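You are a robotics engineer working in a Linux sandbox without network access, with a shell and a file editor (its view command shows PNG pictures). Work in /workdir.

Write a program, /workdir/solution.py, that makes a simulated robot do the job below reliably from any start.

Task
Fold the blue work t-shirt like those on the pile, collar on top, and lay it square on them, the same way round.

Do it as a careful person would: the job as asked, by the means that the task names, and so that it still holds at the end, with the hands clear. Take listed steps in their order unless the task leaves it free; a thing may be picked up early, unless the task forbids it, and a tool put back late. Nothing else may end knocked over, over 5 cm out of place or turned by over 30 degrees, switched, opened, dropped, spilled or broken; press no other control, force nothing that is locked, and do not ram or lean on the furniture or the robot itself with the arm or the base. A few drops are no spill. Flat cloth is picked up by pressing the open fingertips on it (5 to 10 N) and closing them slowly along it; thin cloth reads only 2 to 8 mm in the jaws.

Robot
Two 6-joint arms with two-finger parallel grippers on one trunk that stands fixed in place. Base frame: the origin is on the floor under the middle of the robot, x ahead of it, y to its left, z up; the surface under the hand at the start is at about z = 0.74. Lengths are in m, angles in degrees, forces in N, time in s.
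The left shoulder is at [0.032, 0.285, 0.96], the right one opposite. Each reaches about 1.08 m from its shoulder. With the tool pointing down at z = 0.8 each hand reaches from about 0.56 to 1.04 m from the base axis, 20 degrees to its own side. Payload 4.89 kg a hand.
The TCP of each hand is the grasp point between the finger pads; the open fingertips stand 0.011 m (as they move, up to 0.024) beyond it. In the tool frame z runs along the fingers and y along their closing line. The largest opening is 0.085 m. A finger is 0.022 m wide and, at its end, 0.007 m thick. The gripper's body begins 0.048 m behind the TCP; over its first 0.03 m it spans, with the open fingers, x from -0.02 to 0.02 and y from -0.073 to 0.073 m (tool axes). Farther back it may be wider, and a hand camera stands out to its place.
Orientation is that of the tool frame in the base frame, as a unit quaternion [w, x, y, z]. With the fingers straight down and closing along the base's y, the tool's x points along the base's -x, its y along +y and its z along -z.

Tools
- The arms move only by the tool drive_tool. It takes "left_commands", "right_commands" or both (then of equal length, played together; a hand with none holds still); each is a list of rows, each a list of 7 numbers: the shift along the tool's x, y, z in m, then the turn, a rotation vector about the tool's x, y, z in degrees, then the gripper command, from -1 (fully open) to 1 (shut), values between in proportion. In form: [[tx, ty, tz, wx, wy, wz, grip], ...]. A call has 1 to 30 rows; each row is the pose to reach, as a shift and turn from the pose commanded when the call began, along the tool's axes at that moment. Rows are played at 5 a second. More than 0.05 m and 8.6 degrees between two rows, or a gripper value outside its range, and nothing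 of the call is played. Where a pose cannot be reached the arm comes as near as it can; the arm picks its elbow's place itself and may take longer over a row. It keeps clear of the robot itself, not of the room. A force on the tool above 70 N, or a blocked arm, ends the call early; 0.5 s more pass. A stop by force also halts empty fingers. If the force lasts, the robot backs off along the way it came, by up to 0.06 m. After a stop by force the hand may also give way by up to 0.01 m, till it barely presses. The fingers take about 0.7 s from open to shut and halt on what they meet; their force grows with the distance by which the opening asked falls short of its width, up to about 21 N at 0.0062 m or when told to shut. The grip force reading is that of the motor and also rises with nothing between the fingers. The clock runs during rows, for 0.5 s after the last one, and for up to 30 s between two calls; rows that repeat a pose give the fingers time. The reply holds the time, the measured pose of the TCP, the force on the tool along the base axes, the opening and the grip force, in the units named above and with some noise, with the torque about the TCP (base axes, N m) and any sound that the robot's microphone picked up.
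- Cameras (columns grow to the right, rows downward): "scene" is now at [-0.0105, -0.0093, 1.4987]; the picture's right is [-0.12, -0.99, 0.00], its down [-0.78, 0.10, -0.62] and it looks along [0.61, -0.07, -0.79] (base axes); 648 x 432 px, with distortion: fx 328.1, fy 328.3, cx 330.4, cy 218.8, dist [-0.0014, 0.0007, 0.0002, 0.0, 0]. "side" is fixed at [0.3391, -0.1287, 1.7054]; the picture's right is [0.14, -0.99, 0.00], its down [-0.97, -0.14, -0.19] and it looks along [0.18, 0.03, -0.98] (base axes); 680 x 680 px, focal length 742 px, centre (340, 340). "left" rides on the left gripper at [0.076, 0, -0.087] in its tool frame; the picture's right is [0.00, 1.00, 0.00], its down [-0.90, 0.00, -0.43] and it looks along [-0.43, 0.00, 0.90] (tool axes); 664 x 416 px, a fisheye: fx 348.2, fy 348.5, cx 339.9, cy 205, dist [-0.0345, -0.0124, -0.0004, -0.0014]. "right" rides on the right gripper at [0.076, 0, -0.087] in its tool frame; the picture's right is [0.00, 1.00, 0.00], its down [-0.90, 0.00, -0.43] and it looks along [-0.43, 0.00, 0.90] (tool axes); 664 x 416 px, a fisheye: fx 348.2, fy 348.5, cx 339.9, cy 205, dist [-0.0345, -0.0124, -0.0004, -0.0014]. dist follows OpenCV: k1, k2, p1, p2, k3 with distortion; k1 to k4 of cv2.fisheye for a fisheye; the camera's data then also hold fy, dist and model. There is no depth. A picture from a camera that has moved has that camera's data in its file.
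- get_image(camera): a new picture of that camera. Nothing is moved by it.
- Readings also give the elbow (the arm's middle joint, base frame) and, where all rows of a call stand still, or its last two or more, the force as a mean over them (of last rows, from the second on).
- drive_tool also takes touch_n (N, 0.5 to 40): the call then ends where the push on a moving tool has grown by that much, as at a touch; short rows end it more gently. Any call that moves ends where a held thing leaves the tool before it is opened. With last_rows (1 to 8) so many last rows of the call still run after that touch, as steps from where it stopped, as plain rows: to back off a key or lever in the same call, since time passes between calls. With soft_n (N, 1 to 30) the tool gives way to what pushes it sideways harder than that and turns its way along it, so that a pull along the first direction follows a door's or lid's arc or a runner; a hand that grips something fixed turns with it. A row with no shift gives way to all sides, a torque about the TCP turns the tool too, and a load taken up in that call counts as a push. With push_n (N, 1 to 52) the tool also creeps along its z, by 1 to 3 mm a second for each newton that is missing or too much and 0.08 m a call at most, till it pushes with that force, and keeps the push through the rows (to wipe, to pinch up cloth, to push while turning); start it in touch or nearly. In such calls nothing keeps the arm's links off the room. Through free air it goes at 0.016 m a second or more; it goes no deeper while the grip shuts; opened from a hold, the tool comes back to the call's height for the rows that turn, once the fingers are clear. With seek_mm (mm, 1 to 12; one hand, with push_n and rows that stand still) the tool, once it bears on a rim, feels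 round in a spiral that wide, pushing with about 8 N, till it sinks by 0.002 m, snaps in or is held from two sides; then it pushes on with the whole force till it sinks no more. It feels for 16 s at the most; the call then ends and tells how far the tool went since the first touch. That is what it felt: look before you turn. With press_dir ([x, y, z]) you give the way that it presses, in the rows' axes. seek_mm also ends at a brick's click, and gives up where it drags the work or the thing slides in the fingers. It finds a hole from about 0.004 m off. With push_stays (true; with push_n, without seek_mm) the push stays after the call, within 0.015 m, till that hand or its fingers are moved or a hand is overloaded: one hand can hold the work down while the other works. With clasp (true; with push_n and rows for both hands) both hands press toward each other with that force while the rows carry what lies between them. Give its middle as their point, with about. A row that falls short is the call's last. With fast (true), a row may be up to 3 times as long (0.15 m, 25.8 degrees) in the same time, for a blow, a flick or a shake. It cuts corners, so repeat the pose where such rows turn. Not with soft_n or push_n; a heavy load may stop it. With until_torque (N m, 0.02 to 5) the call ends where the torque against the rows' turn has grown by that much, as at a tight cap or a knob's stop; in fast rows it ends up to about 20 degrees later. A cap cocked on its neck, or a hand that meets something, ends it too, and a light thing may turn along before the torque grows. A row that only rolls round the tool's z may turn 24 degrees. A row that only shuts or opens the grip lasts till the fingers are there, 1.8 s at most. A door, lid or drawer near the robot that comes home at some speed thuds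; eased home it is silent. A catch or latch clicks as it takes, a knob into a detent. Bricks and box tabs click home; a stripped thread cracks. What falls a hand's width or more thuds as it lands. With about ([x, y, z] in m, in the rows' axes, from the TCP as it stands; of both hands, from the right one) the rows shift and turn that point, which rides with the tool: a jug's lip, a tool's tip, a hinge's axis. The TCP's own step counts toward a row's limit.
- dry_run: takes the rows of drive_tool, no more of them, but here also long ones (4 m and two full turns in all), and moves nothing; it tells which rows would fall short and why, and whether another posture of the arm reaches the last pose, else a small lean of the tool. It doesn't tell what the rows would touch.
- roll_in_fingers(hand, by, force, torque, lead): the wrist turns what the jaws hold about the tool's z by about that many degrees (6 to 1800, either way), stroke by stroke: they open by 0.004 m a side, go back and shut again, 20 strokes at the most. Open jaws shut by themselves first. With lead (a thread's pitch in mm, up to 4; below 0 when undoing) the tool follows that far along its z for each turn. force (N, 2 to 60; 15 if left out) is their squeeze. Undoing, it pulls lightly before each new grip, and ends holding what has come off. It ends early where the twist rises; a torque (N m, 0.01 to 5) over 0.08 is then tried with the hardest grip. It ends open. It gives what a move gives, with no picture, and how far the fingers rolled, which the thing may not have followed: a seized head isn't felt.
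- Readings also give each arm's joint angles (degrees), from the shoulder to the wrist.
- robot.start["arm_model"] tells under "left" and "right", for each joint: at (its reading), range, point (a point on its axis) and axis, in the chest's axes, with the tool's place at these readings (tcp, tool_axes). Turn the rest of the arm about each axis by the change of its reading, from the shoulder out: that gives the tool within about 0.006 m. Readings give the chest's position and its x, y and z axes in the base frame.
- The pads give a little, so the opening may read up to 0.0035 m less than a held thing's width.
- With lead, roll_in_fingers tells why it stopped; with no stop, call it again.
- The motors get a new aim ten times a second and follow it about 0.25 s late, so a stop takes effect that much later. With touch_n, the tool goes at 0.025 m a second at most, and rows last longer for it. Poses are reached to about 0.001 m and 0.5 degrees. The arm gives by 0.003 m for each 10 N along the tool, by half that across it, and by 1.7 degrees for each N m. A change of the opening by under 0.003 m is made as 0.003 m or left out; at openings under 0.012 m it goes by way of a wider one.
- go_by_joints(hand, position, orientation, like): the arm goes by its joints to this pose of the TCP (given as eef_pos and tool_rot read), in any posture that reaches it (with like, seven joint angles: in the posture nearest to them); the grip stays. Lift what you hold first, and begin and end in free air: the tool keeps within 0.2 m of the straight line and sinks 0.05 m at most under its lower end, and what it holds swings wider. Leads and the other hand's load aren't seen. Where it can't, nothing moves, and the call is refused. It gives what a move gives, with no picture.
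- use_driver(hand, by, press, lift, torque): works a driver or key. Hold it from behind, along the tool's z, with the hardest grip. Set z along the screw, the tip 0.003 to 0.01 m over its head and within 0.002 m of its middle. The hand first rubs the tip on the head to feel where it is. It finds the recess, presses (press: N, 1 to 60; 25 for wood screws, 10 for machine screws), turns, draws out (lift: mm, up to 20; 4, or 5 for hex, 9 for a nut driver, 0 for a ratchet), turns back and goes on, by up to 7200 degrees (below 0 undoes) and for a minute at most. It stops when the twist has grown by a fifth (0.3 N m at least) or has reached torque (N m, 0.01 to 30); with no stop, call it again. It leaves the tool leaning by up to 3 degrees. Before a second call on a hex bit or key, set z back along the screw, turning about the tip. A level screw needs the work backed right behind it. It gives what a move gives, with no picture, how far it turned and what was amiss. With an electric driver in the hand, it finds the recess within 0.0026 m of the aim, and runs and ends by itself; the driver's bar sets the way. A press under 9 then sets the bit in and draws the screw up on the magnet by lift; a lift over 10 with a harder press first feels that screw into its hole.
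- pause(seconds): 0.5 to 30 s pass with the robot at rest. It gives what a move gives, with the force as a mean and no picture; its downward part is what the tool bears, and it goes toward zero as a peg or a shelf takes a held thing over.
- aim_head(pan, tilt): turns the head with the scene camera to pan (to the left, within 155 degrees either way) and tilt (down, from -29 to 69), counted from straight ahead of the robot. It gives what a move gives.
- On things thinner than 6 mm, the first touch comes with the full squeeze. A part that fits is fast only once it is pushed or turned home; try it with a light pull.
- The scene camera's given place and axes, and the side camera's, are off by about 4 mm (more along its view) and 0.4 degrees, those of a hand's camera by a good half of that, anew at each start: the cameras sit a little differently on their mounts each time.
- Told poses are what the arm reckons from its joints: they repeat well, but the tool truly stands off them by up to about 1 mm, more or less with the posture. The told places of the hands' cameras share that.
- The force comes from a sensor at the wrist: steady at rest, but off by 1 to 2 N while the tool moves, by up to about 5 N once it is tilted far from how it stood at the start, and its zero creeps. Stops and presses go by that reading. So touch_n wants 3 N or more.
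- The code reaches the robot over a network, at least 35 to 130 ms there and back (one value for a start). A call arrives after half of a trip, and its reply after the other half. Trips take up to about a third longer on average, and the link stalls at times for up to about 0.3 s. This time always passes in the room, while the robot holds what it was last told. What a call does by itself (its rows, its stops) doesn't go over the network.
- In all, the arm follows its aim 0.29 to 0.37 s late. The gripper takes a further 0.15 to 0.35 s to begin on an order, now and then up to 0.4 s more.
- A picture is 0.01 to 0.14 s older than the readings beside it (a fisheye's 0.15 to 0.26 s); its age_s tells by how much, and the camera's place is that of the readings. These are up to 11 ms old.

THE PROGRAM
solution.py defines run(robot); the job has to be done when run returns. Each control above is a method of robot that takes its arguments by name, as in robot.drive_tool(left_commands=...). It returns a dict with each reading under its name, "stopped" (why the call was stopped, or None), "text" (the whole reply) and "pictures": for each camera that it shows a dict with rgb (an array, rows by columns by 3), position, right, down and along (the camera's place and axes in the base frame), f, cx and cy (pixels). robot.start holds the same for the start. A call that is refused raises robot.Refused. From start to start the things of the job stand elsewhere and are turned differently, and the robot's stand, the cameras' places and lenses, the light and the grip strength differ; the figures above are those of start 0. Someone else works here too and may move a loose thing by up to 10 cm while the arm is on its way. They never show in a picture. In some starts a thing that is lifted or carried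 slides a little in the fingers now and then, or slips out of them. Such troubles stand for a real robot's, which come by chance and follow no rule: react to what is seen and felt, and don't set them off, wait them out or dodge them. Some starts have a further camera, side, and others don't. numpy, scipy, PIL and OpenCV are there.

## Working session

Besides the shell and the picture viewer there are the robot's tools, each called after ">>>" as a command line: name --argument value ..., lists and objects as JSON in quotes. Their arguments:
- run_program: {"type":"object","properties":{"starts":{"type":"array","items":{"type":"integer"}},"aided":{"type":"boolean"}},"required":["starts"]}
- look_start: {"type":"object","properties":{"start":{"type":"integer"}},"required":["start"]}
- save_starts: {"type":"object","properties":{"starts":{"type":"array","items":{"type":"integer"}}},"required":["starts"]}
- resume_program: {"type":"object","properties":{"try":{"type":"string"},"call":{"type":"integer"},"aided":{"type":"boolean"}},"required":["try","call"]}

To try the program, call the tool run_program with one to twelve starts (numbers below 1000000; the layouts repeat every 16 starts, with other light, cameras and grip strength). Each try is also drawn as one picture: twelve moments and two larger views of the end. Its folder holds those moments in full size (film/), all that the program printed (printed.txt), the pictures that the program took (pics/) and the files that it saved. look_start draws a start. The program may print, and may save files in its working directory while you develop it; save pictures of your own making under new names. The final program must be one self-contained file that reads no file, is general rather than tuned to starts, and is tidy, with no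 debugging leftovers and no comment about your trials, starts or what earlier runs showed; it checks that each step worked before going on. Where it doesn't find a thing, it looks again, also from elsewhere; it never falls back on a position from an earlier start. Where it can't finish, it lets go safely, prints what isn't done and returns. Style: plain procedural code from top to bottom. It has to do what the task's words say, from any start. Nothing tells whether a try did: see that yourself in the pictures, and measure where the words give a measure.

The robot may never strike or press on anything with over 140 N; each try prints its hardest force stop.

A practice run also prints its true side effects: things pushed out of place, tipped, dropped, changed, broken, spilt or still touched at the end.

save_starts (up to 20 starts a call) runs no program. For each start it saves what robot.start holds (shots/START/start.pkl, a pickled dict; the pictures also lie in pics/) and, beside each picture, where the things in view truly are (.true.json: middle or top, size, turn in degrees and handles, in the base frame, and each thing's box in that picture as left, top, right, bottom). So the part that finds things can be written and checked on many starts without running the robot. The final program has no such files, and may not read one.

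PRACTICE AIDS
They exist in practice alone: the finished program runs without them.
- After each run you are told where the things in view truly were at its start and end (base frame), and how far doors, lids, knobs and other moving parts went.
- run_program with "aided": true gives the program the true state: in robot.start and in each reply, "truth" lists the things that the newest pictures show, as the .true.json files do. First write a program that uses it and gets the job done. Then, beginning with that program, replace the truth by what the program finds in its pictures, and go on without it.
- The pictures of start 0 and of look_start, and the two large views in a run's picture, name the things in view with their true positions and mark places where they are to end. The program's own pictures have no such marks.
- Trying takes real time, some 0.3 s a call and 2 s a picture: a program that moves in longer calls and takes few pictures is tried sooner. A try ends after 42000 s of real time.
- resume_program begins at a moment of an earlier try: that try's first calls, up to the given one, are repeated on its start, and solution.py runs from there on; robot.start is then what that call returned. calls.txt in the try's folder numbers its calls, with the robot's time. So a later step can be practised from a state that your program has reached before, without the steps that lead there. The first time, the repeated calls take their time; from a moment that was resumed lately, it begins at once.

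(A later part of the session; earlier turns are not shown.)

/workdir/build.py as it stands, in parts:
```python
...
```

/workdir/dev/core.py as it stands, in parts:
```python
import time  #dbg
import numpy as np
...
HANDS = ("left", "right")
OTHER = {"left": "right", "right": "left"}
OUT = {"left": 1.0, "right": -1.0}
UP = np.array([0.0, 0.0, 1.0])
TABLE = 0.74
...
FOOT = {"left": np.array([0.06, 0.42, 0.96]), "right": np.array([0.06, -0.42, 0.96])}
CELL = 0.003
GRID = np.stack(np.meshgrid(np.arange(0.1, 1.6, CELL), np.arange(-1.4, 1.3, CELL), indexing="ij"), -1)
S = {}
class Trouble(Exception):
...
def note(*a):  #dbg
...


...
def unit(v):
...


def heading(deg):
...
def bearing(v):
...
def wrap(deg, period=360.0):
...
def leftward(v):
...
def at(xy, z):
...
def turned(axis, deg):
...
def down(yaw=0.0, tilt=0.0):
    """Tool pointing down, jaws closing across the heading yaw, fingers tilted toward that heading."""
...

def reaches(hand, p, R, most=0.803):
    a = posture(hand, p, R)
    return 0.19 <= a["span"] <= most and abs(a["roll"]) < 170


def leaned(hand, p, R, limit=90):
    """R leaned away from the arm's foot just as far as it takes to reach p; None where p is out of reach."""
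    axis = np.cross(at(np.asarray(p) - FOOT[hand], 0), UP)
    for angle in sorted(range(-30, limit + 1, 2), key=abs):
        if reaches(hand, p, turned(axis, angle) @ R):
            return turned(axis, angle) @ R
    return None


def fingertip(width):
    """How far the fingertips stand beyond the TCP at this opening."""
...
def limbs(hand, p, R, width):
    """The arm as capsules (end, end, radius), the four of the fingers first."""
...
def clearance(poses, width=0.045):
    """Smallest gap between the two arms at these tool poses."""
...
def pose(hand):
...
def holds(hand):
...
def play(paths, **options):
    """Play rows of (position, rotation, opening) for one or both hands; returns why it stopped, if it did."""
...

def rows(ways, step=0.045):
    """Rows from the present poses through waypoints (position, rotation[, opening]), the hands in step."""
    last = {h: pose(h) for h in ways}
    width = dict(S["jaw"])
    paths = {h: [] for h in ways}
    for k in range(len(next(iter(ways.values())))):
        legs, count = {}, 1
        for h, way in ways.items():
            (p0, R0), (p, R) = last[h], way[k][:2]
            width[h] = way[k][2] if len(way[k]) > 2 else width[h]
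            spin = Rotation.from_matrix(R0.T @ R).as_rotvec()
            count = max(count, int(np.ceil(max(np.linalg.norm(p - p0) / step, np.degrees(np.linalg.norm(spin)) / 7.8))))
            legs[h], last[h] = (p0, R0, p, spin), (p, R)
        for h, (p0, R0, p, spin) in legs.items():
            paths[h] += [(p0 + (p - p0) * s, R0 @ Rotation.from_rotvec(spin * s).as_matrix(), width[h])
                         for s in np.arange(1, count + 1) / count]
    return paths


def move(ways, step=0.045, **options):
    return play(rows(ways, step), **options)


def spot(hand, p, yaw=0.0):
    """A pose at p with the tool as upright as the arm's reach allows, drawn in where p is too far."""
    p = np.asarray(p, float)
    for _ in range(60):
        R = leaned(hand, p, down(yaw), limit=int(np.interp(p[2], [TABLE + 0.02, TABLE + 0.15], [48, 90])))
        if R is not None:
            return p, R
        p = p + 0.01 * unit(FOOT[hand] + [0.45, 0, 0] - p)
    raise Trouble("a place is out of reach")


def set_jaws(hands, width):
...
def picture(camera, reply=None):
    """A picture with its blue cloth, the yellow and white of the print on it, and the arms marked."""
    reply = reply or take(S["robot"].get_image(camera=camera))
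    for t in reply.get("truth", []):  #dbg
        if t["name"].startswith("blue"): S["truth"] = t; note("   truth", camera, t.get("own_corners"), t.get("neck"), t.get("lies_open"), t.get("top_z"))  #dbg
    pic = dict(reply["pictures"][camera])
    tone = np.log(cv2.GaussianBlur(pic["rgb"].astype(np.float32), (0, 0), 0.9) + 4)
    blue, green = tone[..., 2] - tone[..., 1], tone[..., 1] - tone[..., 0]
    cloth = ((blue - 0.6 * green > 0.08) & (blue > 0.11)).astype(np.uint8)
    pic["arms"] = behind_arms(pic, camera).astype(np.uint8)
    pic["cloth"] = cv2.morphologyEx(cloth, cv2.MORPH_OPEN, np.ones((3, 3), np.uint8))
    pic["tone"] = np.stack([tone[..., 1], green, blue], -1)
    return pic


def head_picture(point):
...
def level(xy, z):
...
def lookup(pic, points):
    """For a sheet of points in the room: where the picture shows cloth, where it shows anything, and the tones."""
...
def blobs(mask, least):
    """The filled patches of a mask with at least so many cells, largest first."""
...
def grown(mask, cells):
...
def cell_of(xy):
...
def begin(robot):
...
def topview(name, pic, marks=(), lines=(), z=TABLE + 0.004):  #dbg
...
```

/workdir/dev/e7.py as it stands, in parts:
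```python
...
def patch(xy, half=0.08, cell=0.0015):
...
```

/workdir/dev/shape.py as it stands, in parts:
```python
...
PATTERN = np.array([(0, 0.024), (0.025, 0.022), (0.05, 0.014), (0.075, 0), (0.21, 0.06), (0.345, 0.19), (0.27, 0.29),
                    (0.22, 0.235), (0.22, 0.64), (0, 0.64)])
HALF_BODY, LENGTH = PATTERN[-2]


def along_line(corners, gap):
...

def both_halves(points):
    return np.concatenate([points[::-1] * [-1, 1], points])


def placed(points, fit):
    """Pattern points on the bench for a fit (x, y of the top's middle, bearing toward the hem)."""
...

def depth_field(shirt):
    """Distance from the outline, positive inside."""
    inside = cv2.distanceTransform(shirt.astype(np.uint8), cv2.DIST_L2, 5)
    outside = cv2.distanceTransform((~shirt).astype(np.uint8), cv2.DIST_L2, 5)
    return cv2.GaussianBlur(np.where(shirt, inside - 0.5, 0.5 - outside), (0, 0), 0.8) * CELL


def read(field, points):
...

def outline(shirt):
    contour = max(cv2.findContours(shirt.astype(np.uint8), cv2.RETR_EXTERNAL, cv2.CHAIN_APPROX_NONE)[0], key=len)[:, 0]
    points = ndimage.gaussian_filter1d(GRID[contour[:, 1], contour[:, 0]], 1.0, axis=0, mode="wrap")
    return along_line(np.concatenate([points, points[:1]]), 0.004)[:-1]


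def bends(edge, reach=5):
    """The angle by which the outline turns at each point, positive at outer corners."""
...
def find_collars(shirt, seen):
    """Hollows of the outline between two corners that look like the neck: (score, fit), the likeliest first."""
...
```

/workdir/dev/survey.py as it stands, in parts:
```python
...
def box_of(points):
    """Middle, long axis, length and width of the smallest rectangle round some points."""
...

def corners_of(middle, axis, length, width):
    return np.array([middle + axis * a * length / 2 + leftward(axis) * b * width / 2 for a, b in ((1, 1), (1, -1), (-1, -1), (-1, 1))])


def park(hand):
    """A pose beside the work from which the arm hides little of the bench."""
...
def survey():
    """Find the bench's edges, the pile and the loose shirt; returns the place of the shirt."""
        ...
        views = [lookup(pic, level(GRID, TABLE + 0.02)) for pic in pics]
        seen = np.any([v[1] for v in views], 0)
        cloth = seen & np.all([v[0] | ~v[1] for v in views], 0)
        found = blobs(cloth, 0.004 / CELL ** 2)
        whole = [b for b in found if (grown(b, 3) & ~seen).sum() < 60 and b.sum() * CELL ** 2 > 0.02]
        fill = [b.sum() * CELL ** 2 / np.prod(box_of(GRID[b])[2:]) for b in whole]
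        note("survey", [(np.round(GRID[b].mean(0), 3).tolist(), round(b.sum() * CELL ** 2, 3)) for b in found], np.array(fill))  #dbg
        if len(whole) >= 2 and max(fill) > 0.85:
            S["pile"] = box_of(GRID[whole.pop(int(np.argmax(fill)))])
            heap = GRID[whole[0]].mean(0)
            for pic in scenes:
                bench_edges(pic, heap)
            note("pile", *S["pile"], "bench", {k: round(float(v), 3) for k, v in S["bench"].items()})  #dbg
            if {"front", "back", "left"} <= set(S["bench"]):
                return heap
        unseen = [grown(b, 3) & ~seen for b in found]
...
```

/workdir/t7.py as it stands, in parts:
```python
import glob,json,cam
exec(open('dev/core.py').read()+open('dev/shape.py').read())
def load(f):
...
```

View /workdir/v/m0.png

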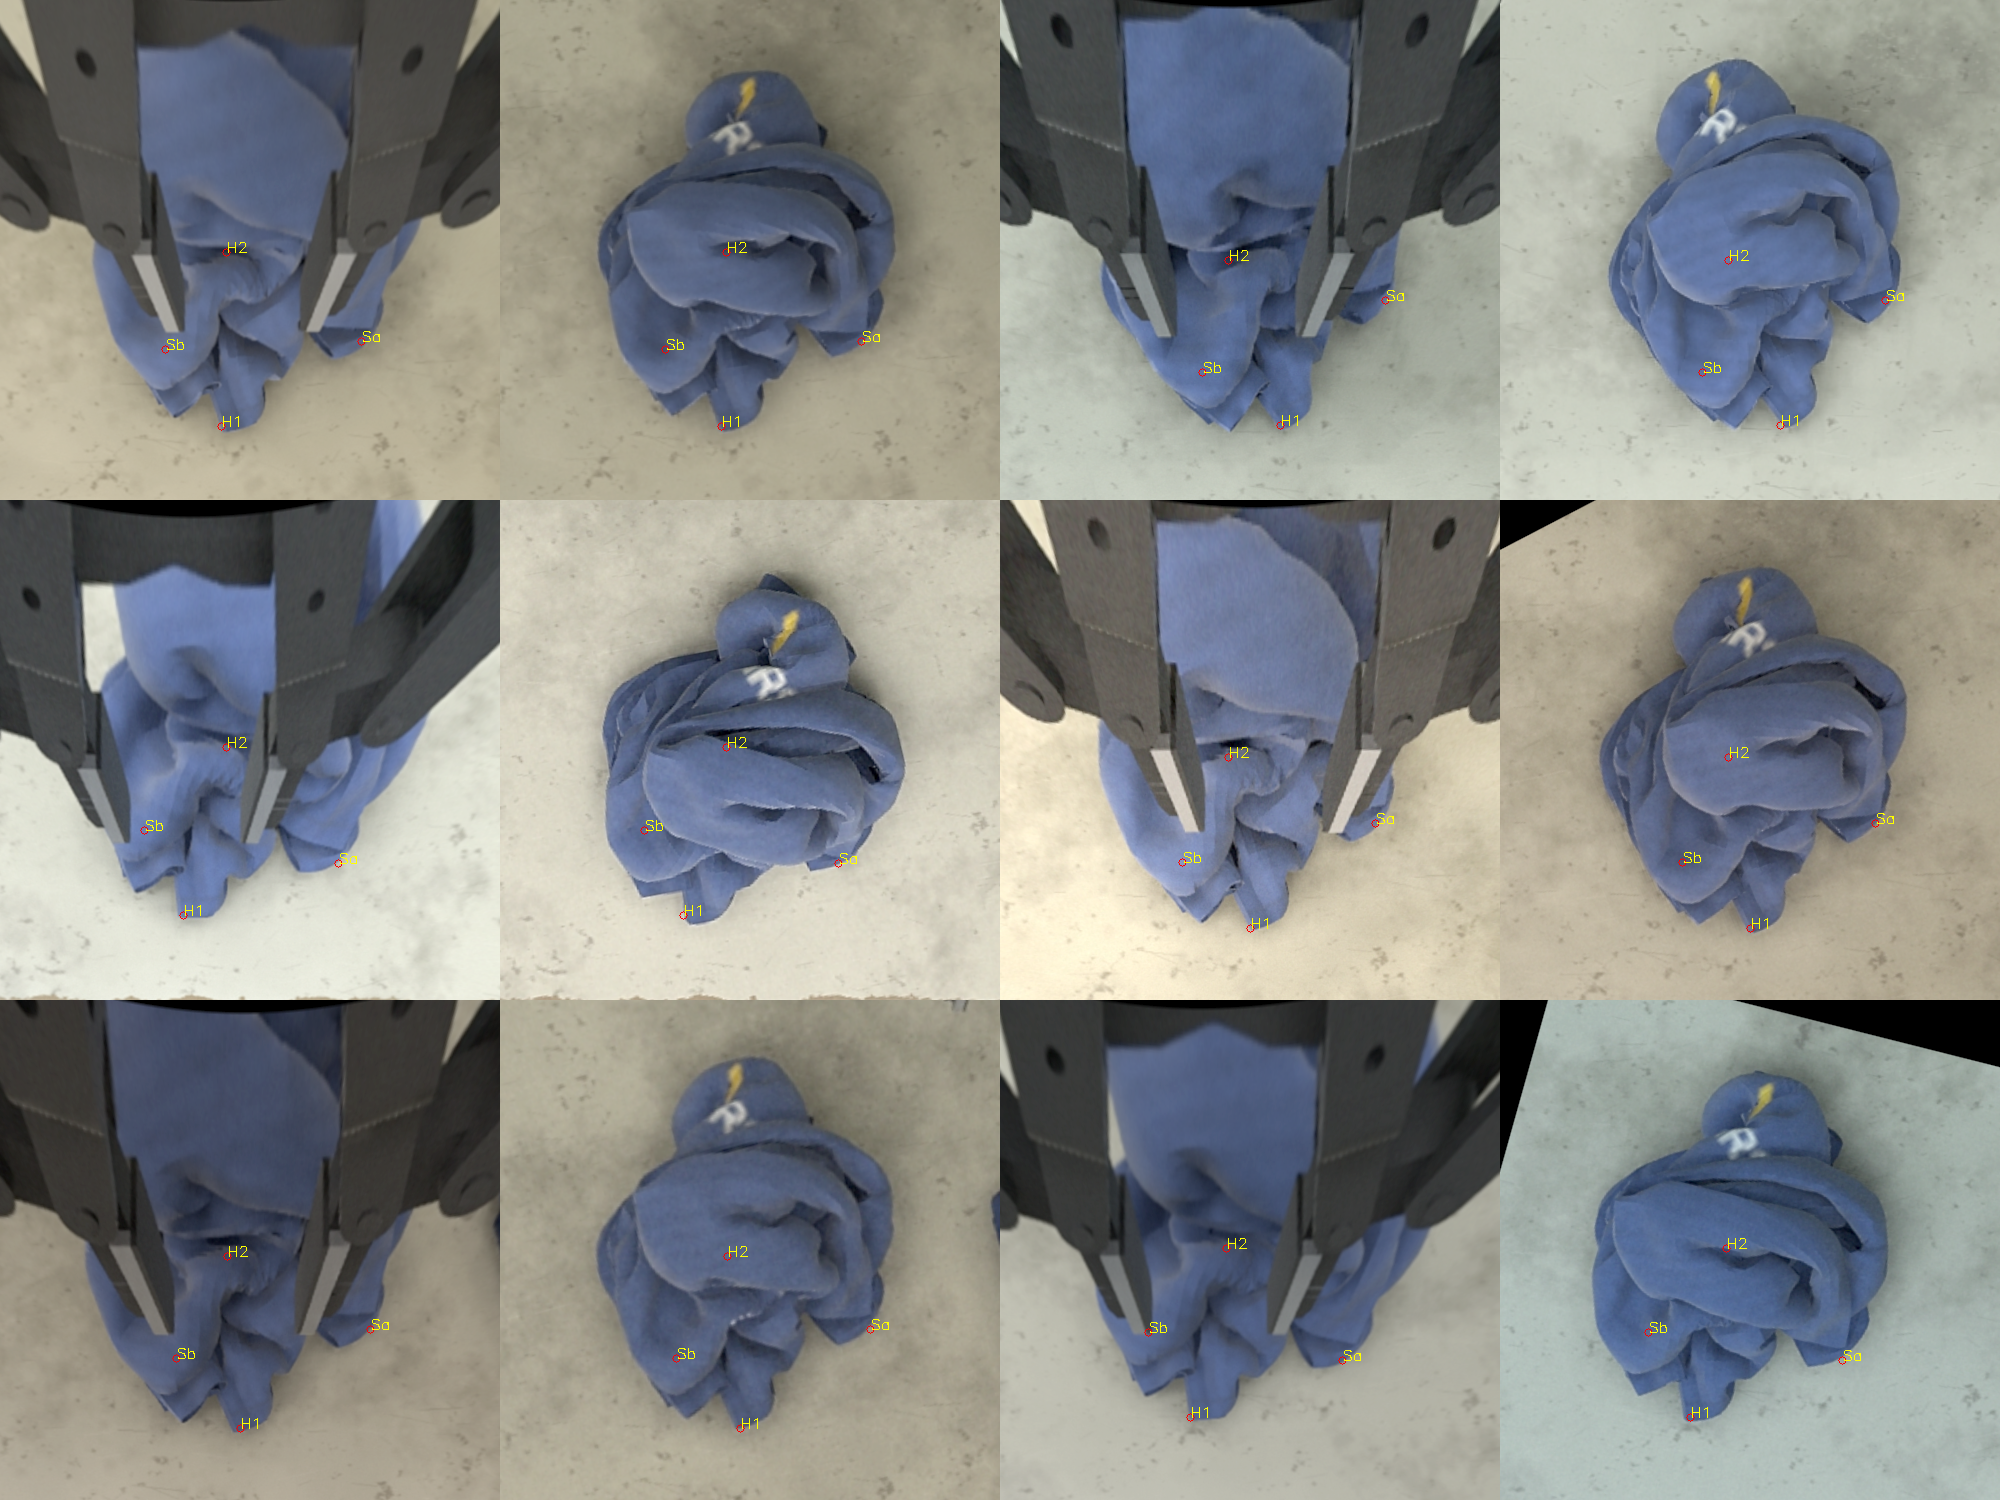

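```bash
cd /workdir && python3 - <<'E'
s=open('dev/core.py').read()
# speed option, settling, room check
s=s.replace('''def rows(ways, step=0.045):''','''def rows(ways, step):''')
s=s.replace("np.degrees(np.linalg.norm(spin)) / 7.8","np.degrees(np.linalg.norm(spin)) / max(7.8, 170 * step)")
s=s.replace('''def move(ways, step=0.045, **options):
    return play(rows(ways, step), **options)
''','''def move(ways, step=0.045, rest=0, **options):
    """Go through the waypoints in rows of this length and wait there for some rows; returns why it stopped, if it did."""
    paths = {h: path + path[-1:] * rest for h, path in rows(ways, step).items()}
    why = play(paths, **options, **({"fast": True} if step > 0.046 else {}))
    if why in ("fell short",) or (why and "left the tool" in why):
        why = play(rows({h: way[-1:] for h, way in ways.items()}, min(step, 0.045)), **options)
    return why
''')
s=s.replace('''    return 0.19 <= a["span"] <= most and abs(a["roll"]) < 170
''','''    if not (0.19 <= a["span"] <= most and abs(a["roll"]) < 170):
        return False
    bench, pile = S["bench"], S["pile"]
    for end, radius in [(end, r) for *ends, r in limbs(hand, p, R, 0.045)[4:10] for end in ends]:
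        if (end[2] - radius < floor + 0.006 or end[0] + radius > bench.get("back", 9) - 0.02
                or end[1] - radius < bench.get("right", -9)):
            return False
    return True
''').replace("def reaches(hand, p, R, most=0.803):","def reaches(hand, p, R, floor=TABLE, most=0.803):").replace('bench, pile = S["bench"], S["pile"]','bench = S["bench"]')
s=s.replace("def leaned(hand, p, R, limit=90):","def leaned(hand, p, R, limit=90, floor=TABLE):").replace("if reaches(hand, p, turned(axis, angle) @ R):","if reaches(hand, p, turned(axis, angle) @ R, floor):")
s=s.replace("R = leaned(hand, p, down(yaw), limit=int(np.interp(p[2], [TABLE + 0.02, TABLE + 0.15], [48, 90])))","R = leaned(hand, p, down(yaw))")
s=s.replace('''    pic["tone"] = np''','''    if camera != "side": S["pk"] = S.get("pk", 0) + 1; pickle.dump({"now": {k: v for k, v in S["now"].items() if k not in ("pictures", "truth", "text")}, "camera": camera, "pile": S["pile"], "bench": S["bench"], "truth": S.get("truth"), "pos": pic["position"]}, open(f"p{S['pk']:03d}_{camera}.pkl", "wb")); note("   pic", S["pk"], camera)  #dbg
    pic["tone"] = np''').replace("import time  #dbg","import time, pickle  #dbg")
open('dev/core.py','w').write(s)
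s=open('dev/shape.py').read()
a=s.index('def depth_field'); b=s.index('def outline')
s=s[:a]+s[b:]
s=s.replace('''def both_halves(points):
    return np.concatenate([points[::-1] * [-1, 1], points])
''','''def both_halves(points):  #dbg
    return np.concatenate([points[::-1] * [-1, 1], points])  #dbg
''')
s=s.replace("HALF_BODY, LENGTH = PATTERN[-2]\n","HALF_BODY, LENGTH = PATTERN[-2]\nFOLDED_WIDTH, FOLDED_LENGTH, PILE_TOP = 0.286, 0.372, TABLE + 0.04\n")
s+='''
def top_edge(across):
    return float(np.interp(abs(across), *PATTERN[:6].T))


def print_on(cloth, seen, tone):
    """The cells of the light print within a patch of cloth."""
    inner = ~grown(~cloth, 3) & seen
    return inner & (tone[..., 0] > np.median(tone[..., 0][cloth]) + 0.55)


def edge_scan(pic, starts, way, z=TABLE + 0.004, reach=0.2):
    """Where lines from these points along way leave the cloth; lines that the picture does not settle are dropped."""
    steps = np.arange(0, reach, 0.001)
    cloth, seen, _ = lookup(pic, level(starts[:, None] + steps[:, None] * way, z))
    bare = ndimage.minimum_filter1d(seen & ~cloth, 11, axis=1, origin=-5)
    ends = bare.argmax(1)
    good = bare.any(1) & (ends > 3) & cloth[np.arange(len(starts)), ends - 2]
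    return (starts + steps[ends, None] * way)[good]


def edge_line(points, way):
    """A straight line through most of these points, running along way: (point, direction)."""
    if len(points) < 4:
        raise Trouble("an edge of the cloth is not in sight")
    s, d = points @ way, points @ leftward(way)
    i, j = np.triu_indices(len(s), len(s) // 3)
    slope = np.median((d[j] - d[i]) / (s[j] - s[i]))
    return way * s.mean() + leftward(way) * np.median(d - slope * (s - s.mean())), unit(way + slope * leftward(way))


def crossing(first, second):
    return first[0] + first[1] * np.linalg.solve(np.column_stack([first[1], -second[1]]), second[0] - first[0])[0]


def between(a, b, count=12):
    return np.linspace(a, b, count)

'''
open('dev/shape.py','w').write(s)
E
cat > dev/grip.py <<'E'

# ---------------------------------------------------------------- taking hold of cloth

def near_limit():
    return max(S["bench"]["front"] + 0.03, 0.35)


def work_y(span):
    """Where along the bench something so wide lies clear of the pile and best in reach of both hands."""
    return float(max(min(0.0, S["bench"]["left"] - 0.05 - span / 2), S["clear_from"] + 0.05 + span / 2))


def on_bench(xy):
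    bench = S["bench"]
    d, axis = xy - S["pile"][:2], heading(S["pile"][2])
    pile = (np.abs(d @ axis - 0.03) < FOLDED_LENGTH / 2 + 0.06) & (np.abs(d @ leftward(axis) + 0.02) < FOLDED_WIDTH / 2 + 0.045)
    return (xy[..., 0] > bench["front"] - 0.1) & (xy[..., 0] < bench["back"] + 0.2) & (xy[..., 1] < bench["left"] + 0.05) & ~pile


def shirt_in(pic):
    """The shirt's patch on the bench (or None), the cells that the picture shows, and their tones."""
    cloth, seen, tone = lookup(pic, level(GRID, TABLE + 0.004))
    free = on_bench(GRID)
    found = blobs(cloth & free, 0.004 / CELL ** 2)
    return (found[0] if found else None), seen & free, tone


def see_shirt(near):
    """The shirt on the bench as the head sees it."""
    for y in (near[1], near[1] + 0.4, near[1] - 0.4):
        pic = head_picture([near[0], y, TABLE])
        shirt, seen, tone = shirt_in(pic)
        if shirt is not None:
            S["dbgpic"] = pic  #dbg
            S["shirt"] = GRID[shirt].mean(0)
            return shirt, seen, tone
    raise Trouble("the shirt is not in sight")


def farthest(points, way, depth=0.012):
    along = points @ way
    return points[along > along.max() - depth].mean(0)


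def touching(xy, R, width, up):
    """The TCP's place when the lowest point of the fingertips is so far above the bench at xy."""
    return at(xy, TABLE + up + 0.011 * abs(R[2, 0])) - R[:, 2] * fingertip(width)


def grasp_pose(hand, xy, yaw, leeway=90, either_way=True):
    """The turn of the tool nearest to the wish with which the hand can put both fingertips on the bench at xy."""
    pan = bearing(xy - FOOT[hand][:2])
    options = [(abs(turn) + 2 * abs(tilt), pan + wrap(yaw + turn - pan, 180 if either_way else 360), tilt)
               for turn in range(-leeway, leeway + 1, 10) for tilt in range(-40, 41, 5)]
    for _, y, tilt in sorted(options):
        R = down(y, tilt)
        if all(reaches(hand, touching(xy, R, 0.04, up), R) for up in (0, 0.12)):
            return R
    return None


def hover(goals, width=0.045, up=0.12):
    """Bring open hands above their goals (place, turn), first rising clear of the cloth."""
    ways = {}
    for h, (xy, R) in goals.items():
        p0, R0 = pose(h)
        p = touching(xy, R, width, up)
        ways[h] = [(at(p0, max(p0[2], TABLE + 0.12)), R0, width), (p, R, width)]
    return move(ways, step=0.08, rest=1)


def pinch(goals, width=0.045):
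    """Press the open fingertips on the cloth and close them along the bench."""
    if move({h: [(touching(xy, R, width, up), R, width) for up in (0.04, 0.008, 0.002, -0.001)] for h, (xy, R) in goals.items()}):
        return False
    if play({h: [(touching(xy, R, w, up), R, w) for w, up in ((0.6 * width, -0.001), (0.0, 0.0))] for h, (xy, R) in goals.items()}):
        set_jaws(goals, 0.0)
    return all(holds(h) for h in goals)


def close_look(hand, point, inward, corner):
    """Where the hand's camera finds an edge or a corner that was seen from afar: (place to pinch, inward) or None."""
    pic = picture(hand)
    if not corner:
        ends = edge_scan(pic, between(*(point + 0.04 * inward + s * leftward(inward) for s in (-0.012, 0.012)), 7), -inward, reach=0.09)
        return (np.median(ends, 0) + 0.014 * inward, inward) if len(ends) > 2 else None
    steps = np.arange(-0.07, 0.07, 0.0015)
    area = point + np.stack(np.meshgrid(steps, steps, indexing="ij"), -1)
    found = blobs(lookup(pic, level(area, TABLE + 0.004))[0] & (np.linalg.norm(area - point, axis=-1) < corner + 0.015), 150)
    if not found:
        return None
    points = area[found[0]]
    end = farthest(points, -inward, 0.004)
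    inward = unit(points[np.linalg.norm(points - end, axis=1) < 0.035].mean(0) - end)
    return (end + 0.018 * inward, inward) if np.linalg.norm(end - point) < corner else None


def take_hold(targets):
    """Pinch with each hand its target (point on the outline, inward, search radius for a corner or 0 for an edge)."""
    goals = {h: (t[0], grasp_pose(h, t[0], bearing(t[1]))) for h, t in targets.items()}
    if any(R is None for _, R in goals.values()):
        return False
    if any(S["jaw"][h] < 0.02 for h in targets):
        set_jaws(targets, 0.045)
    if hover(goals):
        return False
    for h, target in targets.items():
        found = close_look(h, *target)
        note("target", h, *target, "->", *(found or ()))  #dbg
        if found is None:
            return False
        goals[h] = (found[0], grasp_pose(h, found[0], bearing(found[1])))
    return all(R is not None for _, R in goals.values()) and pinch(goals, 0.04)


def withdraw(hands):
    """Open, rise clear of the cloth and go aside."""
    if any(S["jaw"][h] < 0.02 for h in hands):
        set_jaws(hands, 0.045)
    move({h: [(at(pose(h)[0], max(pose(h)[0][2], TABLE + 0.16)), pose(h)[1]), park(h)] for h in hands}, step=0.08)

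E
cat > dev/spread.py <<'E'

# ---------------------------------------------------------------- opening the shirt up

def hanging(hands):
    """How far the shirt hangs below the hands, and whether its print faces the robot."""
    top = np.mean([pose(h)[0] for h in hands], 0)
    pic = head_picture(top - UP * 0.3)
    ys = [pose(h)[0][1] for h in hands]
    y, depth = np.meshgrid(np.arange(min(ys) - 0.13, max(ys) + 0.13, 0.004), np.arange(0.0, top[2] - TABLE + 0.05, 0.004))
    cloth, seen, tone = lookup(pic, np.stack([0 * y + top[0], y, top[2] - depth], -1))
    found = blobs(cloth, 300)
    if not found or not all(holds(h) for h in hands):
        return None, False
    note("hanging", float(depth[found[0]].max()), print_on(found[0], seen, tone).sum(), max(ys) - min(ys))  #dbg
    return float(depth[found[0]].max()), print_on(found[0], seen, tone).sum() > 40


def shake(hands, swing, times=2):
    poses = {h: pose(h) for h in hands}
    play({h: [(p + np.asarray(swing) * s, R, 0.0) for s in (1, 0) * times + (0,)] for h, (p, R) in poses.items()}, fast=True)


def first_grip():
    """Take a pointed lobe of the heap with the right hand, or any lobe with the hand that reaches it."""
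    shirt, seen, _ = see_shirt(S["shirt"])
    R = grasp_pose("right", S["shirt"] + [0.0, -0.03], 0)
    if R is not None and not hover({"right": (S["shirt"] + [0.0, -0.03], R)}, 0.085, 0.26):
        close = shirt_in(picture("right"))
        if close[0] is not None:
            shirt, seen = close[:2]
    edge = outline(shirt)
    bend, blind = bends(edge), grown(~seen, 4)
    middle = box_of(edge)[0]
    tips = [k for k in np.flatnonzero(bend >= ndimage.maximum_filter1d(bend, 11, mode="wrap")) if not blind[cell_of(edge[k])]]
    tips.sort(key=lambda k: abs(wrap(bearing(edge[k] - middle) + 130)) + max(0, 60 - bend[k]))
    note("tips", [(round(bearing(edge[k] - middle)), round(bend[k])) for k in tips])  #dbg
    for k in tips:
        inward = unit(edge[k - 6] + edge[(k + 6) % len(edge)] - 2 * edge[k])
        for hand in ("right", "left"):
            if edge[k][0] > S["bench"]["front"] + 0.01 and grasp_pose(hand, edge[k], bearing(inward)) is not None:
                if hand == "left":
                    withdraw(["right"])
                return take_hold({hand: (edge[k], inward, 0.02)})
    return False


def second_grip(hand):
    """Let the shirt hang from one hand, trail its lowest tip on the bench and take that with the other hand."""
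    free, side = OTHER[hand], OUT[hand]
    x, y = max(near_limit() + 0.08, 0.55), work_y(0.7)
    p = pose(hand)[0]
    if S["jaw"][free] < 0.02:
        set_jaws([free], 0.045)
    move({hand: [spot(hand, at(p, max(p[2], 1.0))), spot(hand, [x, y + 0.1 * side, 1.3]), spot(hand, [x, y + 0.1 * side, 1.56])],
          free: [spot(free, at(pose(free)[0], 1.05)), park(free), park(free)]}, step=0.08)
    if S["shake"]:
        shake([hand], [0, 0, -0.13])
    depth, _ = hanging([hand])
    if depth is None:
        return False
    move({hand: [spot(hand, [x, y - 0.03 * side, TABLE + depth + 0.04]), spot(hand, [x, y + 0.3 * side, TABLE + depth - 0.22])]}, step=0.06)
    for _ in range(2):
        points = GRID[see_shirt([x, y])[0]]
        points = points[np.abs(points[:, 0] - x) < 0.2]
        if take_hold({free: (farthest(points, np.array([0, -side])), np.array([0, side]), 0.045)}):
            S["newer"] = free
            return depth
        withdraw([free])
    return False


def lift_and_stretch(span, height=1.42):
    """Raise both hands before the head and draw them apart till the cloth between them is just taut."""
    x, y = max(near_limit(), 0.55), work_y(0.7)
    ends = {h: spot(h, [x, y + OUT[h] * 0.42, height]) for h in HANDS}
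    starts = {h: pose(h)[0] for h in HANDS}
    goals = {h: np.array([x, y + OUT[h] * span / 2, height]) for h in HANDS}
    middle = {h: spot(h, at((starts[h] + goals[h]) / 2, max(1.1, max(p[2] for p in starts.values())))) for h in HANDS}
    lean = {h: max((ends[h][1], spot(h, goals[h])[1]), key=lambda R: R[2, 2]) for h in HANDS}
    move({h: [middle[h], (goals[h], lean[h])] for h in HANDS}, step=0.07, rest=1)
    if not all(holds(h) for h in HANDS):
        return False
    move({h: [(ends[h][0], lean[h])] for h in HANDS}, step=0.02, touch_n=3.0)
    slack = {h: (pose(h)[0] - [0, OUT[h] * 0.012, 0], lean[h], 0.0) for h in HANDS}
    swing = [0] + ([1, 0, 1, 0, 0] if S["shake"] else [])
    play({h: [(p - [0.11 * s, 0, 0.03 * s], R, w) for s in swing] for h, (p, R, w) in slack.items()}, fast=True)
    return all(holds(h) for h in HANDS)


def lay_out(depth, for_folding):
    """Lower the shirt while drawing it away from the robot, so that it lies flat from the front of the bench on."""
    span = pose("left")[0][1] - pose("right")[0][1]
    y = {h: work_y(span + 0.06) + OUT[h] * span / 2 + 0.01 for h in HANDS}
    x1 = min(near_limit() + depth + 0.03, S["bench"]["back"] - 0.1)
    while any(leaned(h, [x1, y[h], TABLE + 0.045], down(), 40) is None for h in HANDS):
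        x1 -= 0.01
    x0 = near_limit()
    if for_folding:
        while x1 > S["bench"]["front"] + 0.4 and any(grasp_pose(h, np.array([x1 - 0.04, y[h]]), 90, 0) is None for h in HANDS):
            x1 -= 0.01
        x0 = max(x1 - depth - 0.04, 0.3)
    z0, z1 = TABLE + depth + 0.04, TABLE + max(0.035, depth - (x1 - x0) + 0.04)
    move({h: [spot(h, [x0 + (x1 - x0) * s, y[h], z0 + (z1 - z0) * s]) for s in np.linspace(0, 1, 4)] for h in HANDS}, step=0.06)
    S["shirt"] = np.array([(x0 + x1) / 2, (y["left"] + y["right"]) / 2])


def feasible(targets):
    """Whether the hands can be at these targets together without crossing; a hand without a target stays."""
    poses = {}
    for h in HANDS:
        R = grasp_pose(h, targets[h][0], bearing(targets[h][1])) if h in targets else pose(h)[1]
        if R is None or (h in targets and targets[h][0][0] < S["bench"]["front"] + 0.005):
            return False
        poses[h] = (touching(targets[h][0], R, 0.045, 0.05), R) if h in targets else pose(h)
    line = poses["left"][0] - poses["right"][0]
    return line[1] > -0.25 * np.linalg.norm(line) and clearance(poses) > 0.015


def holds_by_collar(shirt, seen, tone, fit):
    """The holds that a found collar offers, the best first: (kind, targets)."""
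    edge, blind = outline(shirt), grown(~seen, 2)
    bend = bends(edge, 7)
    toward, left = heading(fit[2]), leftward(heading(fit[2]))
    shoulders, hems = {}, {}
    for side in (1, -1):
        point = placed([side * 0.2, top_edge(0.2)], fit)
        k = np.argmin(np.linalg.norm(edge - point, axis=1))
        if np.linalg.norm(edge[k] - point) < 0.03 and not blind[cell_of(edge[k])]:
            shoulders[side] = (edge[k], -leftward(unit(edge[k - 5] - edge[(k + 5) % len(edge)])), 0)
        point = placed([side * HALF_BODY, LENGTH], fit)
        close = np.linalg.norm(edge - point, axis=1) < 0.11
        k = np.argmax(np.where(close, edge @ (toward + side * left), -9))
        if holds("left") and np.linalg.norm(pose("left")[0][:2] - point) < 0.11:
            hems[side] = None
        elif close.any() and bend[k] > 50 and not blind[cell_of(edge[k])]:
            hems[side] = (edge[k], unit(edge[k - 8] + edge[(k + 8) % len(edge)] - 2 * edge[k]), 0.045)
    face_up = print_on(shirt, seen, tone).sum() > 40
    offers = [("side", {"right": shoulders[s], **({"left": hems[s]} if hems[s] else {})})
              for s in ((-1, 1) if face_up else (1, -1)) if s in shoulders and s in hems]
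    if len(shoulders) == 2:
        offers += [("shoulders", {"left": shoulders[s], "right": shoulders[-s]}) for s in (1, -1)]
    return offers


def next_hold(kind):
    """Look at the laid shirt and choose where to hold it next: (kind of hold, targets of the hands that change)."""
    shirt, seen, tone = see_shirt(S["shirt"])
    points = GRID[shirt]
    both = all(holds(h) for h in HANDS)
    offers = []
    if both and kind == "shoulders":
        offers.append(("side", {"left": (farthest(points, heading(-145), 0.006), heading(40), 0.045)}))
    collars = find_collars(shirt, seen)
    fits = [fit for score, fit in collars if score > 3.5]
    if both and kind == "side":
        toward = unit((pose("left")[0] - pose("right")[0])[:2])
        fits.append([*(pose("right")[0][:2] + 0.2 * leftward(toward) - 0.07 * toward), bearing(toward)])
    for fit in fits:
        offers += holds_by_collar(shirt, seen, tone, fit)
    if both:
        tip = (farthest(points, heading(180)), heading(0), 0.045)
        offers += [("any", {h: tip}) for h in (OTHER[S["newer"]], S["newer"])]
    chosen = next((offer for offer in offers if feasible(offer[1])), (None, None))
    note("collars", [round(float(c[0]), 1) for c in collars], "offers", [(o[0], list(o[1])) for o in offers], "chosen", chosen[0], chosen[1] and list(chosen[1]))  #dbg
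    topview("laid", S["dbgpic"], [t[0] for t in (chosen[1] or {}).values()], [placed(both_halves(PATTERN), f) for f in fits[:1]])  #dbg
    return chosen


def spread_out(fresh):
    """Pass the shirt from hold to hold till it lies flat, print up, collar to the right; returns its fit."""
    kind = None
    for _ in range(S["rounds"]):
        span = None
        if not fresh and holds("left") == holds("right"):
            kind, targets = next_hold(kind)
            if targets:
                if any(pose(h)[0][2] > TABLE + 0.1 and holds(h) for h in targets):
                    move({h: [spot(h, at(pose(h)[0], TABLE + 0.05))] for h in HANDS}, step=0.06)
                if not take_hold(targets):
                    withdraw([h for h in HANDS if not holds(h)])
                    kind = "any"
                S["newer"] = list(targets)[0]
            else:
                withdraw(HANDS)
        fresh = False
        if not any(holds(h) for h in HANDS) and not first_grip():
            withdraw(HANDS)
            continue
        if not all(holds(h) for h in HANDS):
            kind, span = "any", second_grip("left" if holds("left") else "right")
            if not span:
                continue
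        apart = np.linalg.norm(pose("left")[0] - pose("right")[0])
        if not lift_and_stretch(min(span - 0.08, apart + 0.15) if span else apart - 0.03):
            continue
        depth, front = hanging(HANDS)
        if depth is None:
            continue
        apart = np.linalg.norm(pose("left")[0] - pose("right")[0])
        if abs(apart - {"side": 0.58, "shoulders": 0.41}.get(kind, 9)) > 0.06:
            kind = "any"
        lay_out(depth, kind == "side" and front)
        if kind == "side" and front:
            toward = unit((pose("left")[0] - pose("right")[0])[:2])
            move({h: [spot(h, at(pose(h)[0], TABLE + 0.03))] for h in HANDS})
            fit = np.array([*(pose("right")[0][:2] + 0.2 * leftward(toward) - 0.07 * toward), bearing(toward)])
            set_jaws(HANDS, 0.045)
            return fit
    raise Trouble("the shirt could not be spread out")

E
cat > dev/fold.py <<'E'

# ---------------------------------------------------------------- folding the sides under

def look_at_ends(fit, across, hands=HANDS):
    """Pictures of the collar end by the right hand and of the hem end by the left one."""
    goals = {}
    for h in hands:
        xy = placed([across, 0.05 if h == "right" else LENGTH - 0.03], fit)
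        goals[h] = (xy, grasp_pose(h, xy, fit[2], 30))
    if any(R is None for _, R in goals.values()) or hover(goals, 0.04, 0.17):
        raise Trouble("the shirt's ends are out of reach")
    return {h: picture(h) for h in hands}


def collar_near(pic, fit):
    """The middle of the shirt's top, from a hand's picture."""
    shirt, seen, _ = shirt_in(pic)
    collars = find_collars(shirt, seen) if shirt is not None else []
    note("close collars", [(round(float(s), 1), np.round(f, 3).tolist()) for s, f in collars], np.asarray(fit))  #dbg
    for score, found in collars:
        if score > 2.5 and np.linalg.norm(found[:2] - fit[:2]) < 0.13 and abs(wrap(found[2] - fit[2])) < 30:
            return found[:2]
    raise Trouble("the collar does not lie open")


def side_line(pic, fit, side, start, end):
    """The shirt's outer edge on one side between two lengths down from its top."""
    toward = heading(fit[2])
    return edge_line(edge_scan(pic, placed(between([0.06 * side, start], [0.06 * side, end]), fit), side * leftward(toward), reach=0.26), toward)


def hem_line(pic, fit, half):
    toward = heading(fit[2])
    return edge_line(edge_scan(pic, placed(between([-half, LENGTH - 0.13], [half, LENGTH - 0.13], 20), fit), toward, reach=0.26), leftward(toward))


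def tuck_under(ends, outward):
    """Pinch both ends of a fold line, lift it till the side hangs free and lay it back over that side."""
    line = unit(ends["left"] - ends["right"])
    goals = {h: (ends[h], grasp_pose(h, ends[h], bearing(line), 0)) for h in HANDS}
    if any(R is None for _, R in goals.values()):
        raise Trouble("a fold line is out of reach")
    if not pinch(goals, S["tuck_width"]):
        return False
    taut = (LENGTH - 0.05 - np.linalg.norm(ends["left"] - ends["right"])) / 2

    def held(h, out, up, stretch):
        p = touching(ends[h] + outward * out + line * OUT[h] * stretch, goals[h][1], 0.0, up)
        return p, (leaned(h, p, goals[h][1]) if up > 0.05 else goals[h][1])

    move({h: [held(h, -0.03, 0.04, taut), held(h, -0.23, 0.24, taut)] for h in HANDS}, rest=2)
    both = all(holds(h) for h in HANDS)
    move({h: [held(h, -0.035, 0.04, taut), held(h, -0.012, 0.012, taut - 0.004), held(h, -0.01, 0.005, taut - 0.006)] for h in HANDS}, step=0.035)
    wipe = S["wipe"]
    play({h: [(touching(ends[h] + outward * out + line * OUT[h] * (taut - 0.006), R, w, up), R, w)
              for out, up, w in [(-0.01, 0.005, 0.03)] + [(-0.01 + wipe * s, 0.007, 0.03) for s in (0.5, 1)] * (wipe > 0) + [(-0.01 + wipe, 0.04, 0.03)]]
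          for h, (_, R) in goals.items()})
    return both


def fold_sides(fit):
    """Tuck the far side under and then the near one; returns the fit of the strip."""
    half = FOLDED_WIDTH / 2
    pics = look_at_ends(fit, -0.03)
    top = collar_near(pics["right"], fit)
    fit = np.array([*top, fit[2]])
    hem = hem_line(pics["left"], fit, 0.16)
    corner = crossing(hem, side_line(pics["left"], fit, 1, LENGTH - 0.16, LENGTH - 0.05))
    fit[2] = bearing(corner - hem[1] * HALF_BODY - top)
    toward = heading(fit[2])
    note("flat", fit, "length", np.linalg.norm(corner - hem[1] * HALF_BODY - top), "skew", wrap(bearing(hem[1]) - fit[2] - 90), "corner", corner)  #dbg
    watch("flat", fit)  #dbg
    ends = {"right": placed([-half, top_edge(half) + 0.015], fit), "left": corner - hem[1] * (HALF_BODY + half) - toward * 0.014}
    if not tuck_under(ends, -leftward(toward)):
        raise Trouble("the far side slipped")

    pics = look_at_ends(fit, 0.03)
    top = collar_near(pics["right"], fit)
    fit = np.array([*top, fit[2]])
    hem = hem_line(pics["left"], fit, 0.1)
    far_top = crossing(side_line(pics["right"], fit, -1, 0.07, 0.16), (placed([0, 0.045], fit), leftward(toward)))
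    far_hem = crossing(side_line(pics["left"], fit, -1, LENGTH - 0.16, LENGTH - 0.05), hem)
    note("half", fit, "far top", (far_top - top) @ leftward(toward), "length", (far_hem - top) @ toward)  #dbg
    watch("half", fit)  #dbg
    ends = {"right": (far_top + leftward(toward) * FOLDED_WIDTH + placed([half, 0.045], fit)) / 2,
            "left": far_hem + hem[1] * FOLDED_WIDTH - toward * 0.014}
    if not tuck_under(ends, leftward(toward)):
        raise Trouble("the near side slipped")
    return fit


def watch(name, fit=None):  #dbg
    topview(name, head_picture(at(S["shirt"] if fit is None else placed([0, 0.3], fit), TABLE)), lines=[] if fit is None else [placed(both_halves(PATTERN), fit)])  #dbg
    if "side" in S["robot"].start["pictures"]: S["robot"].get_image(camera="side")  #dbg


# ---------------------------------------------------------------- the pile

def measure_pile(guess):
    """The pile's middle and the bearing of its collar end, from the right hand's camera above it."""
    fit = np.array(guess, float)
    for attempt in range(3):
        move({"right": [spot("right", at(pose("right")[0], max(pose("right")[0][2], TABLE + 0.2)), fit[2]),
                        (*spot("right", at(placed([0, -0.07], fit), PILE_TOP + 0.38), fit[2]), 0.085)]}, step=0.08, rest=1)
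        pic = picture("right")
        axis = heading(fit[2])
        try:
            sides = [edge_line(edge_scan(pic, placed(between([0.02 * s, -0.13], [0.02 * s, 0.08]), fit), s * leftward(axis), PILE_TOP - 0.01, 0.28), axis) for s in (1, -1)]
            near = edge_line(edge_scan(pic, placed(between([-0.1, -0.05], [0.1, -0.05]), fit), -axis, PILE_TOP - 0.01, 0.28), leftward(axis))
        except Trouble:
            continue
        axis = unit(sides[0][1] + sides[1][1] - leftward(near[1]))
        corners = [crossing(side, near) for side in sides]
        found = np.array([*(np.mean(corners, 0) + axis * FOLDED_LENGTH / 2), bearing(axis)])
        note("pile seen", found, np.linalg.norm(corners[0] - corners[1]), S.get("piletruth"))  #dbg
        if np.linalg.norm(found[:2] - fit[:2]) < 0.03:
            return found
        fit = found
    raise Trouble("the pile cannot be made out")


def slide_pile(goal, tilt):
    """Push the pile sideways to the goal with both open fingertips against its foot."""
    start = S["pile"]
    side = -np.sign((goal[:2] - start[:2]) @ leftward(heading(start[2])))

    def finger(fit, gap, up):
        R = down(fit[2] - 90 * side, tilt)
        return touching(placed([side * (FOLDED_WIDTH / 2 + 0.011 + gap), 0], fit), R, 0.08, up), R, 0.08

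    move({"right": [(at(pose("right")[0], TABLE + 0.2), pose("right")[1]), finger(start, 0.04, 0.16), finger(start, 0.04, 0.05)]}, step=0.07)
    move({"right": [finger(start, 0.04, 0.006), finger(start, 0.005, 0.006)] + [finger(start + (goal - start) * s, 0, 0.006) for s in (0.25, 0.5, 0.75, 1)]}, step=0.02)
    move({"right": [finger(goal, 0.04, 0.008), finger(goal, 0.05, 0.16)]})
    S["pile"] = measure_pile(goal)


def drape_ways(pile, grips):
    """Both hands' waypoints that lay the hem on the pile, turn at its near edge and lay the front over it."""
    ways = {}
    for h, (across, down_from_top) in grips.items():
        top, hem, near = FOLDED_LENGTH - down_from_top, LENGTH - FOLDED_LENGTH, -FOLDED_LENGTH / 2
        path = [(near + hem + 0.025, top + hem + 0.025), (near + hem / 2, top + hem / 2), (near - S["turn_at"], top - 0.005), (near + top / 2, top / 2),
                (near + top - 0.04, 0.05), (near + top, 0.016)]
        ways[h] = []
        for along, up in path:
            p = at(placed([across, along], pile), PILE_TOP + up + 0.022)
            R = leaned(h, p, down(pile[2]), 100 if up > 0.1 else 40, PILE_TOP + 0.01)
            if R is None:
                return None
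            ways[h].append((p, R))
    return ways


def pile_in_reach(pile):
    """The nearest place to the left at which both hands can drape the shirt on the pile."""
    for shift in np.arange(0, 0.7, 0.02):
        turn = np.clip(5 - pile[2], 0, 120 * shift)
        goal = pile + [0, shift + 0.02 * (shift > 0), turn]
        if drape_ways(goal, {h: (OUT[h] * 0.11, 0.045) for h in HANDS}):
            return goal
    raise Trouble("the pile is out of reach")


def pick_up_strip(fit):
    """Pinch both shoulders through the folded sides; returns each grip as (across, down from the top)."""
    pic = look_at_ends(fit, 0.0, ["right"])["right"]
    fit = np.array([*collar_near(pic, fit), fit[2]])
    toward = heading(fit[2])
    width, inset, length, turn = S["final"]
    goals, grips = {}, {}
    for h, side in (("left", -1), ("right", 1)):
        edge = crossing(side_line(pic, fit, side, 0.07, 0.16), (placed([0, length], fit), leftward(toward)))
        xy = edge - side * leftward(toward) * inset
        goals[h] = (xy, grasp_pose(h, xy, fit[2] + 180 + turn * OUT[h], 10, either_way=False))
        grips[h] = (-(xy - fit[:2]) @ leftward(toward), length)
    note("strip", fit, grips)  #dbg
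    if any(R is None for _, R in goals.values()):
        raise Trouble("a shoulder is out of reach")
    hover({"right": goals["right"]}, width, 0.08)
    hover({"left": goals["left"]}, width, 0.08)
    if not pinch(goals, width):
        raise Trouble("a shoulder was missed")
    middle = (grips["left"][0] + grips["right"][0]) / 2
    return {h: (a - middle, d) for h, (a, d) in grips.items()}, fit


def lay_on_pile(grips, fit):
    ways = drape_ways(S["pile"], grips)
    if ways is None:
        raise Trouble("the pile is out of reach")
    start = np.mean([pose(h)[0] for h in HANDS], 0)
    end = np.mean([ways[h][0][0] for h in HANDS], 0) + [0, 0, 0.03]
    above = at((start[:2] + heading(fit[2]) * 0.25) * [0, 1] + [min(start[0], 0.62), 0], end[2])
    first = wrap(fit[2] + 180)
    stops = [(start + (above - start) * s, first + (S["pile"][2] - first) * t) for s, t in ((0.1, 0), (0.4, 0.1), (0.7, 0.45), (1, 0.8))]
    stops += [((above + end) / 2, S["pile"][2]), (end, S["pile"][2])]
    move({h: [spot(h, p + at(leftward(heading(yaw)), 0) * grips[h][0], yaw + S["final"][3] * OUT[h] * (k < 2)) for k, (p, yaw) in enumerate(stops)] for h in HANDS}, rest=5)
    head_picture(end - UP * 0.35)  #dbg
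    if not all(holds(h) for h in HANDS):
        raise Trouble("a shoulder slipped")
    move({h: ways[h][:3] for h in HANDS}, step=0.035)
    head_picture(at(S["pile"], 0.85)); S["robot"].get_image(camera="side") if "side" in S["robot"].start["pictures"] else 0  #dbg
    move({h: ways[h][3:] for h in HANDS}, step=0.035)
    head_picture(at(S["pile"], 0.85)); S["robot"].get_image(camera="side") if "side" in S["robot"].start["pictures"] else 0  #dbg
    set_jaws(HANDS, 0.04)
    move({h: [(pose(h)[0] + UP * 0.1, pose(h)[1])] for h in HANDS})
    withdraw(["left"])


def run(robot):
    begin(robot)
    seed = int(robot.start["pictures"]["scene"]["f"] * 1000)
    k = VARIANT[which(robot)]
    S.update(shake=k % 2, rounds=5, tuck_width=(0.04, 0.03)[k // 2 % 2], wipe=(0, 0.03)[k // 4 % 2], turn_at=0.0,
             final=[(0.04, 0.016, 0.047, 0), (0.06, 0.026, 0.055, 0), (0.05, 0.035, 0.055, 0)][k % 3])
    note("variant", k, {a: S[a] for a in ("shake", "tuck_width", "wipe", "final")})
    try:
        S["shirt"] = survey()
        goal = pile_in_reach(S["pile"])
        S["clear_from"] = placed([FOLDED_WIDTH / 2, 0], goal)[1] + FOLDED_LENGTH / 2 * abs(heading(goal[2])[1])
        note("pile goal", goal, S["clear_from"])
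        fit = fold_sides(spread_out(True))
        withdraw(["left"])
        home = S["pile"] = measure_pile(S["pile"])
        watch("strip", fit)
        goal = pile_in_reach(home)
        if goal[1] > home[1]:
            slide_pile(goal, 0)
        lay_on_pile(*pick_up_strip(fit))
        S["pile"] = measure_pile(S["pile"])
        if goal[1] > home[1]:
            slide_pile(home, 25)
        withdraw(HANDS)
        S["shirt"] = home
        watch("end")
    except Trouble as trouble:
        note("TROUBLE", trouble)
        print(trouble)
        withdraw(HANDS)
        watch("trouble")


def which(robot):
    c = robot.start["truth"][0]["centre"]
    L = [(0.54,-0.075),(0.53,0.131),(0.553,0.116),(0.806,0.199),(0.699,0.151),(0.486,0.077),(0.563,0.177),(0.563,-0.425),(0.531,0.072),(0.567,-0.054),(0.629,0.141),(0.591,0.018),(0.705,0.064),(0.548,-0.001),(0.704,-0.127),(0.524,0.122)]
    return int(np.argmin([np.hypot(c[0]-a, c[1]-b) for a, b in L]))

VARIANT = {0: 0, 1: 1, 2: 2, 3: 3, 5: 4, 6: 5, 7: 6, 8: 7, 9: 8, 11: 9, 13: 10, 14: 11, 4: 0, 10: 1, 12: 2, 15: 3}
E
python3 - <<'E'
s=open('/workdir/dev/survey.py').read()
s=s.replace('''            S["pile"] = box_of(GRID[whole.pop(int(np.argmax(fill)))])
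''','''            S["pile"] = pile_fit(whole.pop(int(np.argmax(fill))), views)
''')
s=s.replace('''def corners_of(middle, axis, length, width):
    return np.array([middle + axis * a * length / 2 + leftward(axis) * b * width / 2 for a, b in ((1, 1), (1, -1), (-1, -1), (-1, 1))])
''','''def pile_fit(patch, views):
    """The pile's middle and the bearing of its collar end, toward which the yellow of the print lies from the white."""
    middle, axis = box_of(GRID[patch])[:2]
    _, seen, tone = max(views, key=lambda v: print_on(patch, *v[1:]).sum() if (v[1] & patch).sum() > 0.7 * patch.sum() else 0)
    light = print_on(patch, seen, tone)
    if light.sum() < 20:
        raise Trouble("the print on the pile is not in sight")
    blue = tone[..., 2][light]
    lead = -np.mean((blue - blue.mean()) * (GRID[light] @ axis))
    note("lead", lead, light.sum())  #dbg
    return np.array([*middle, bearing(axis * np.sign(lead))])
''').replace('''note("pile", *S["pile"],''','''note("pile", S["pile"],''')
open('/workdir/dev/survey.py','w').write(s)
s=open('/workdir/dev/core.py').read()
s=s.replace('''    pic = dict(reply["pictures"][camera])''','''    S["piletruth"] = [(t["centre"], t["yaw"] + 90) for t in reply.get("truth", []) if t["name"].startswith("folded")]  #dbg
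    pic = dict(reply["pictures"][camera])''')
open('/workdir/dev/core.py','w').write(s)
E
python3 build.py core shape survey grip spread fold
```

```text
unused: ['least_squares']
```

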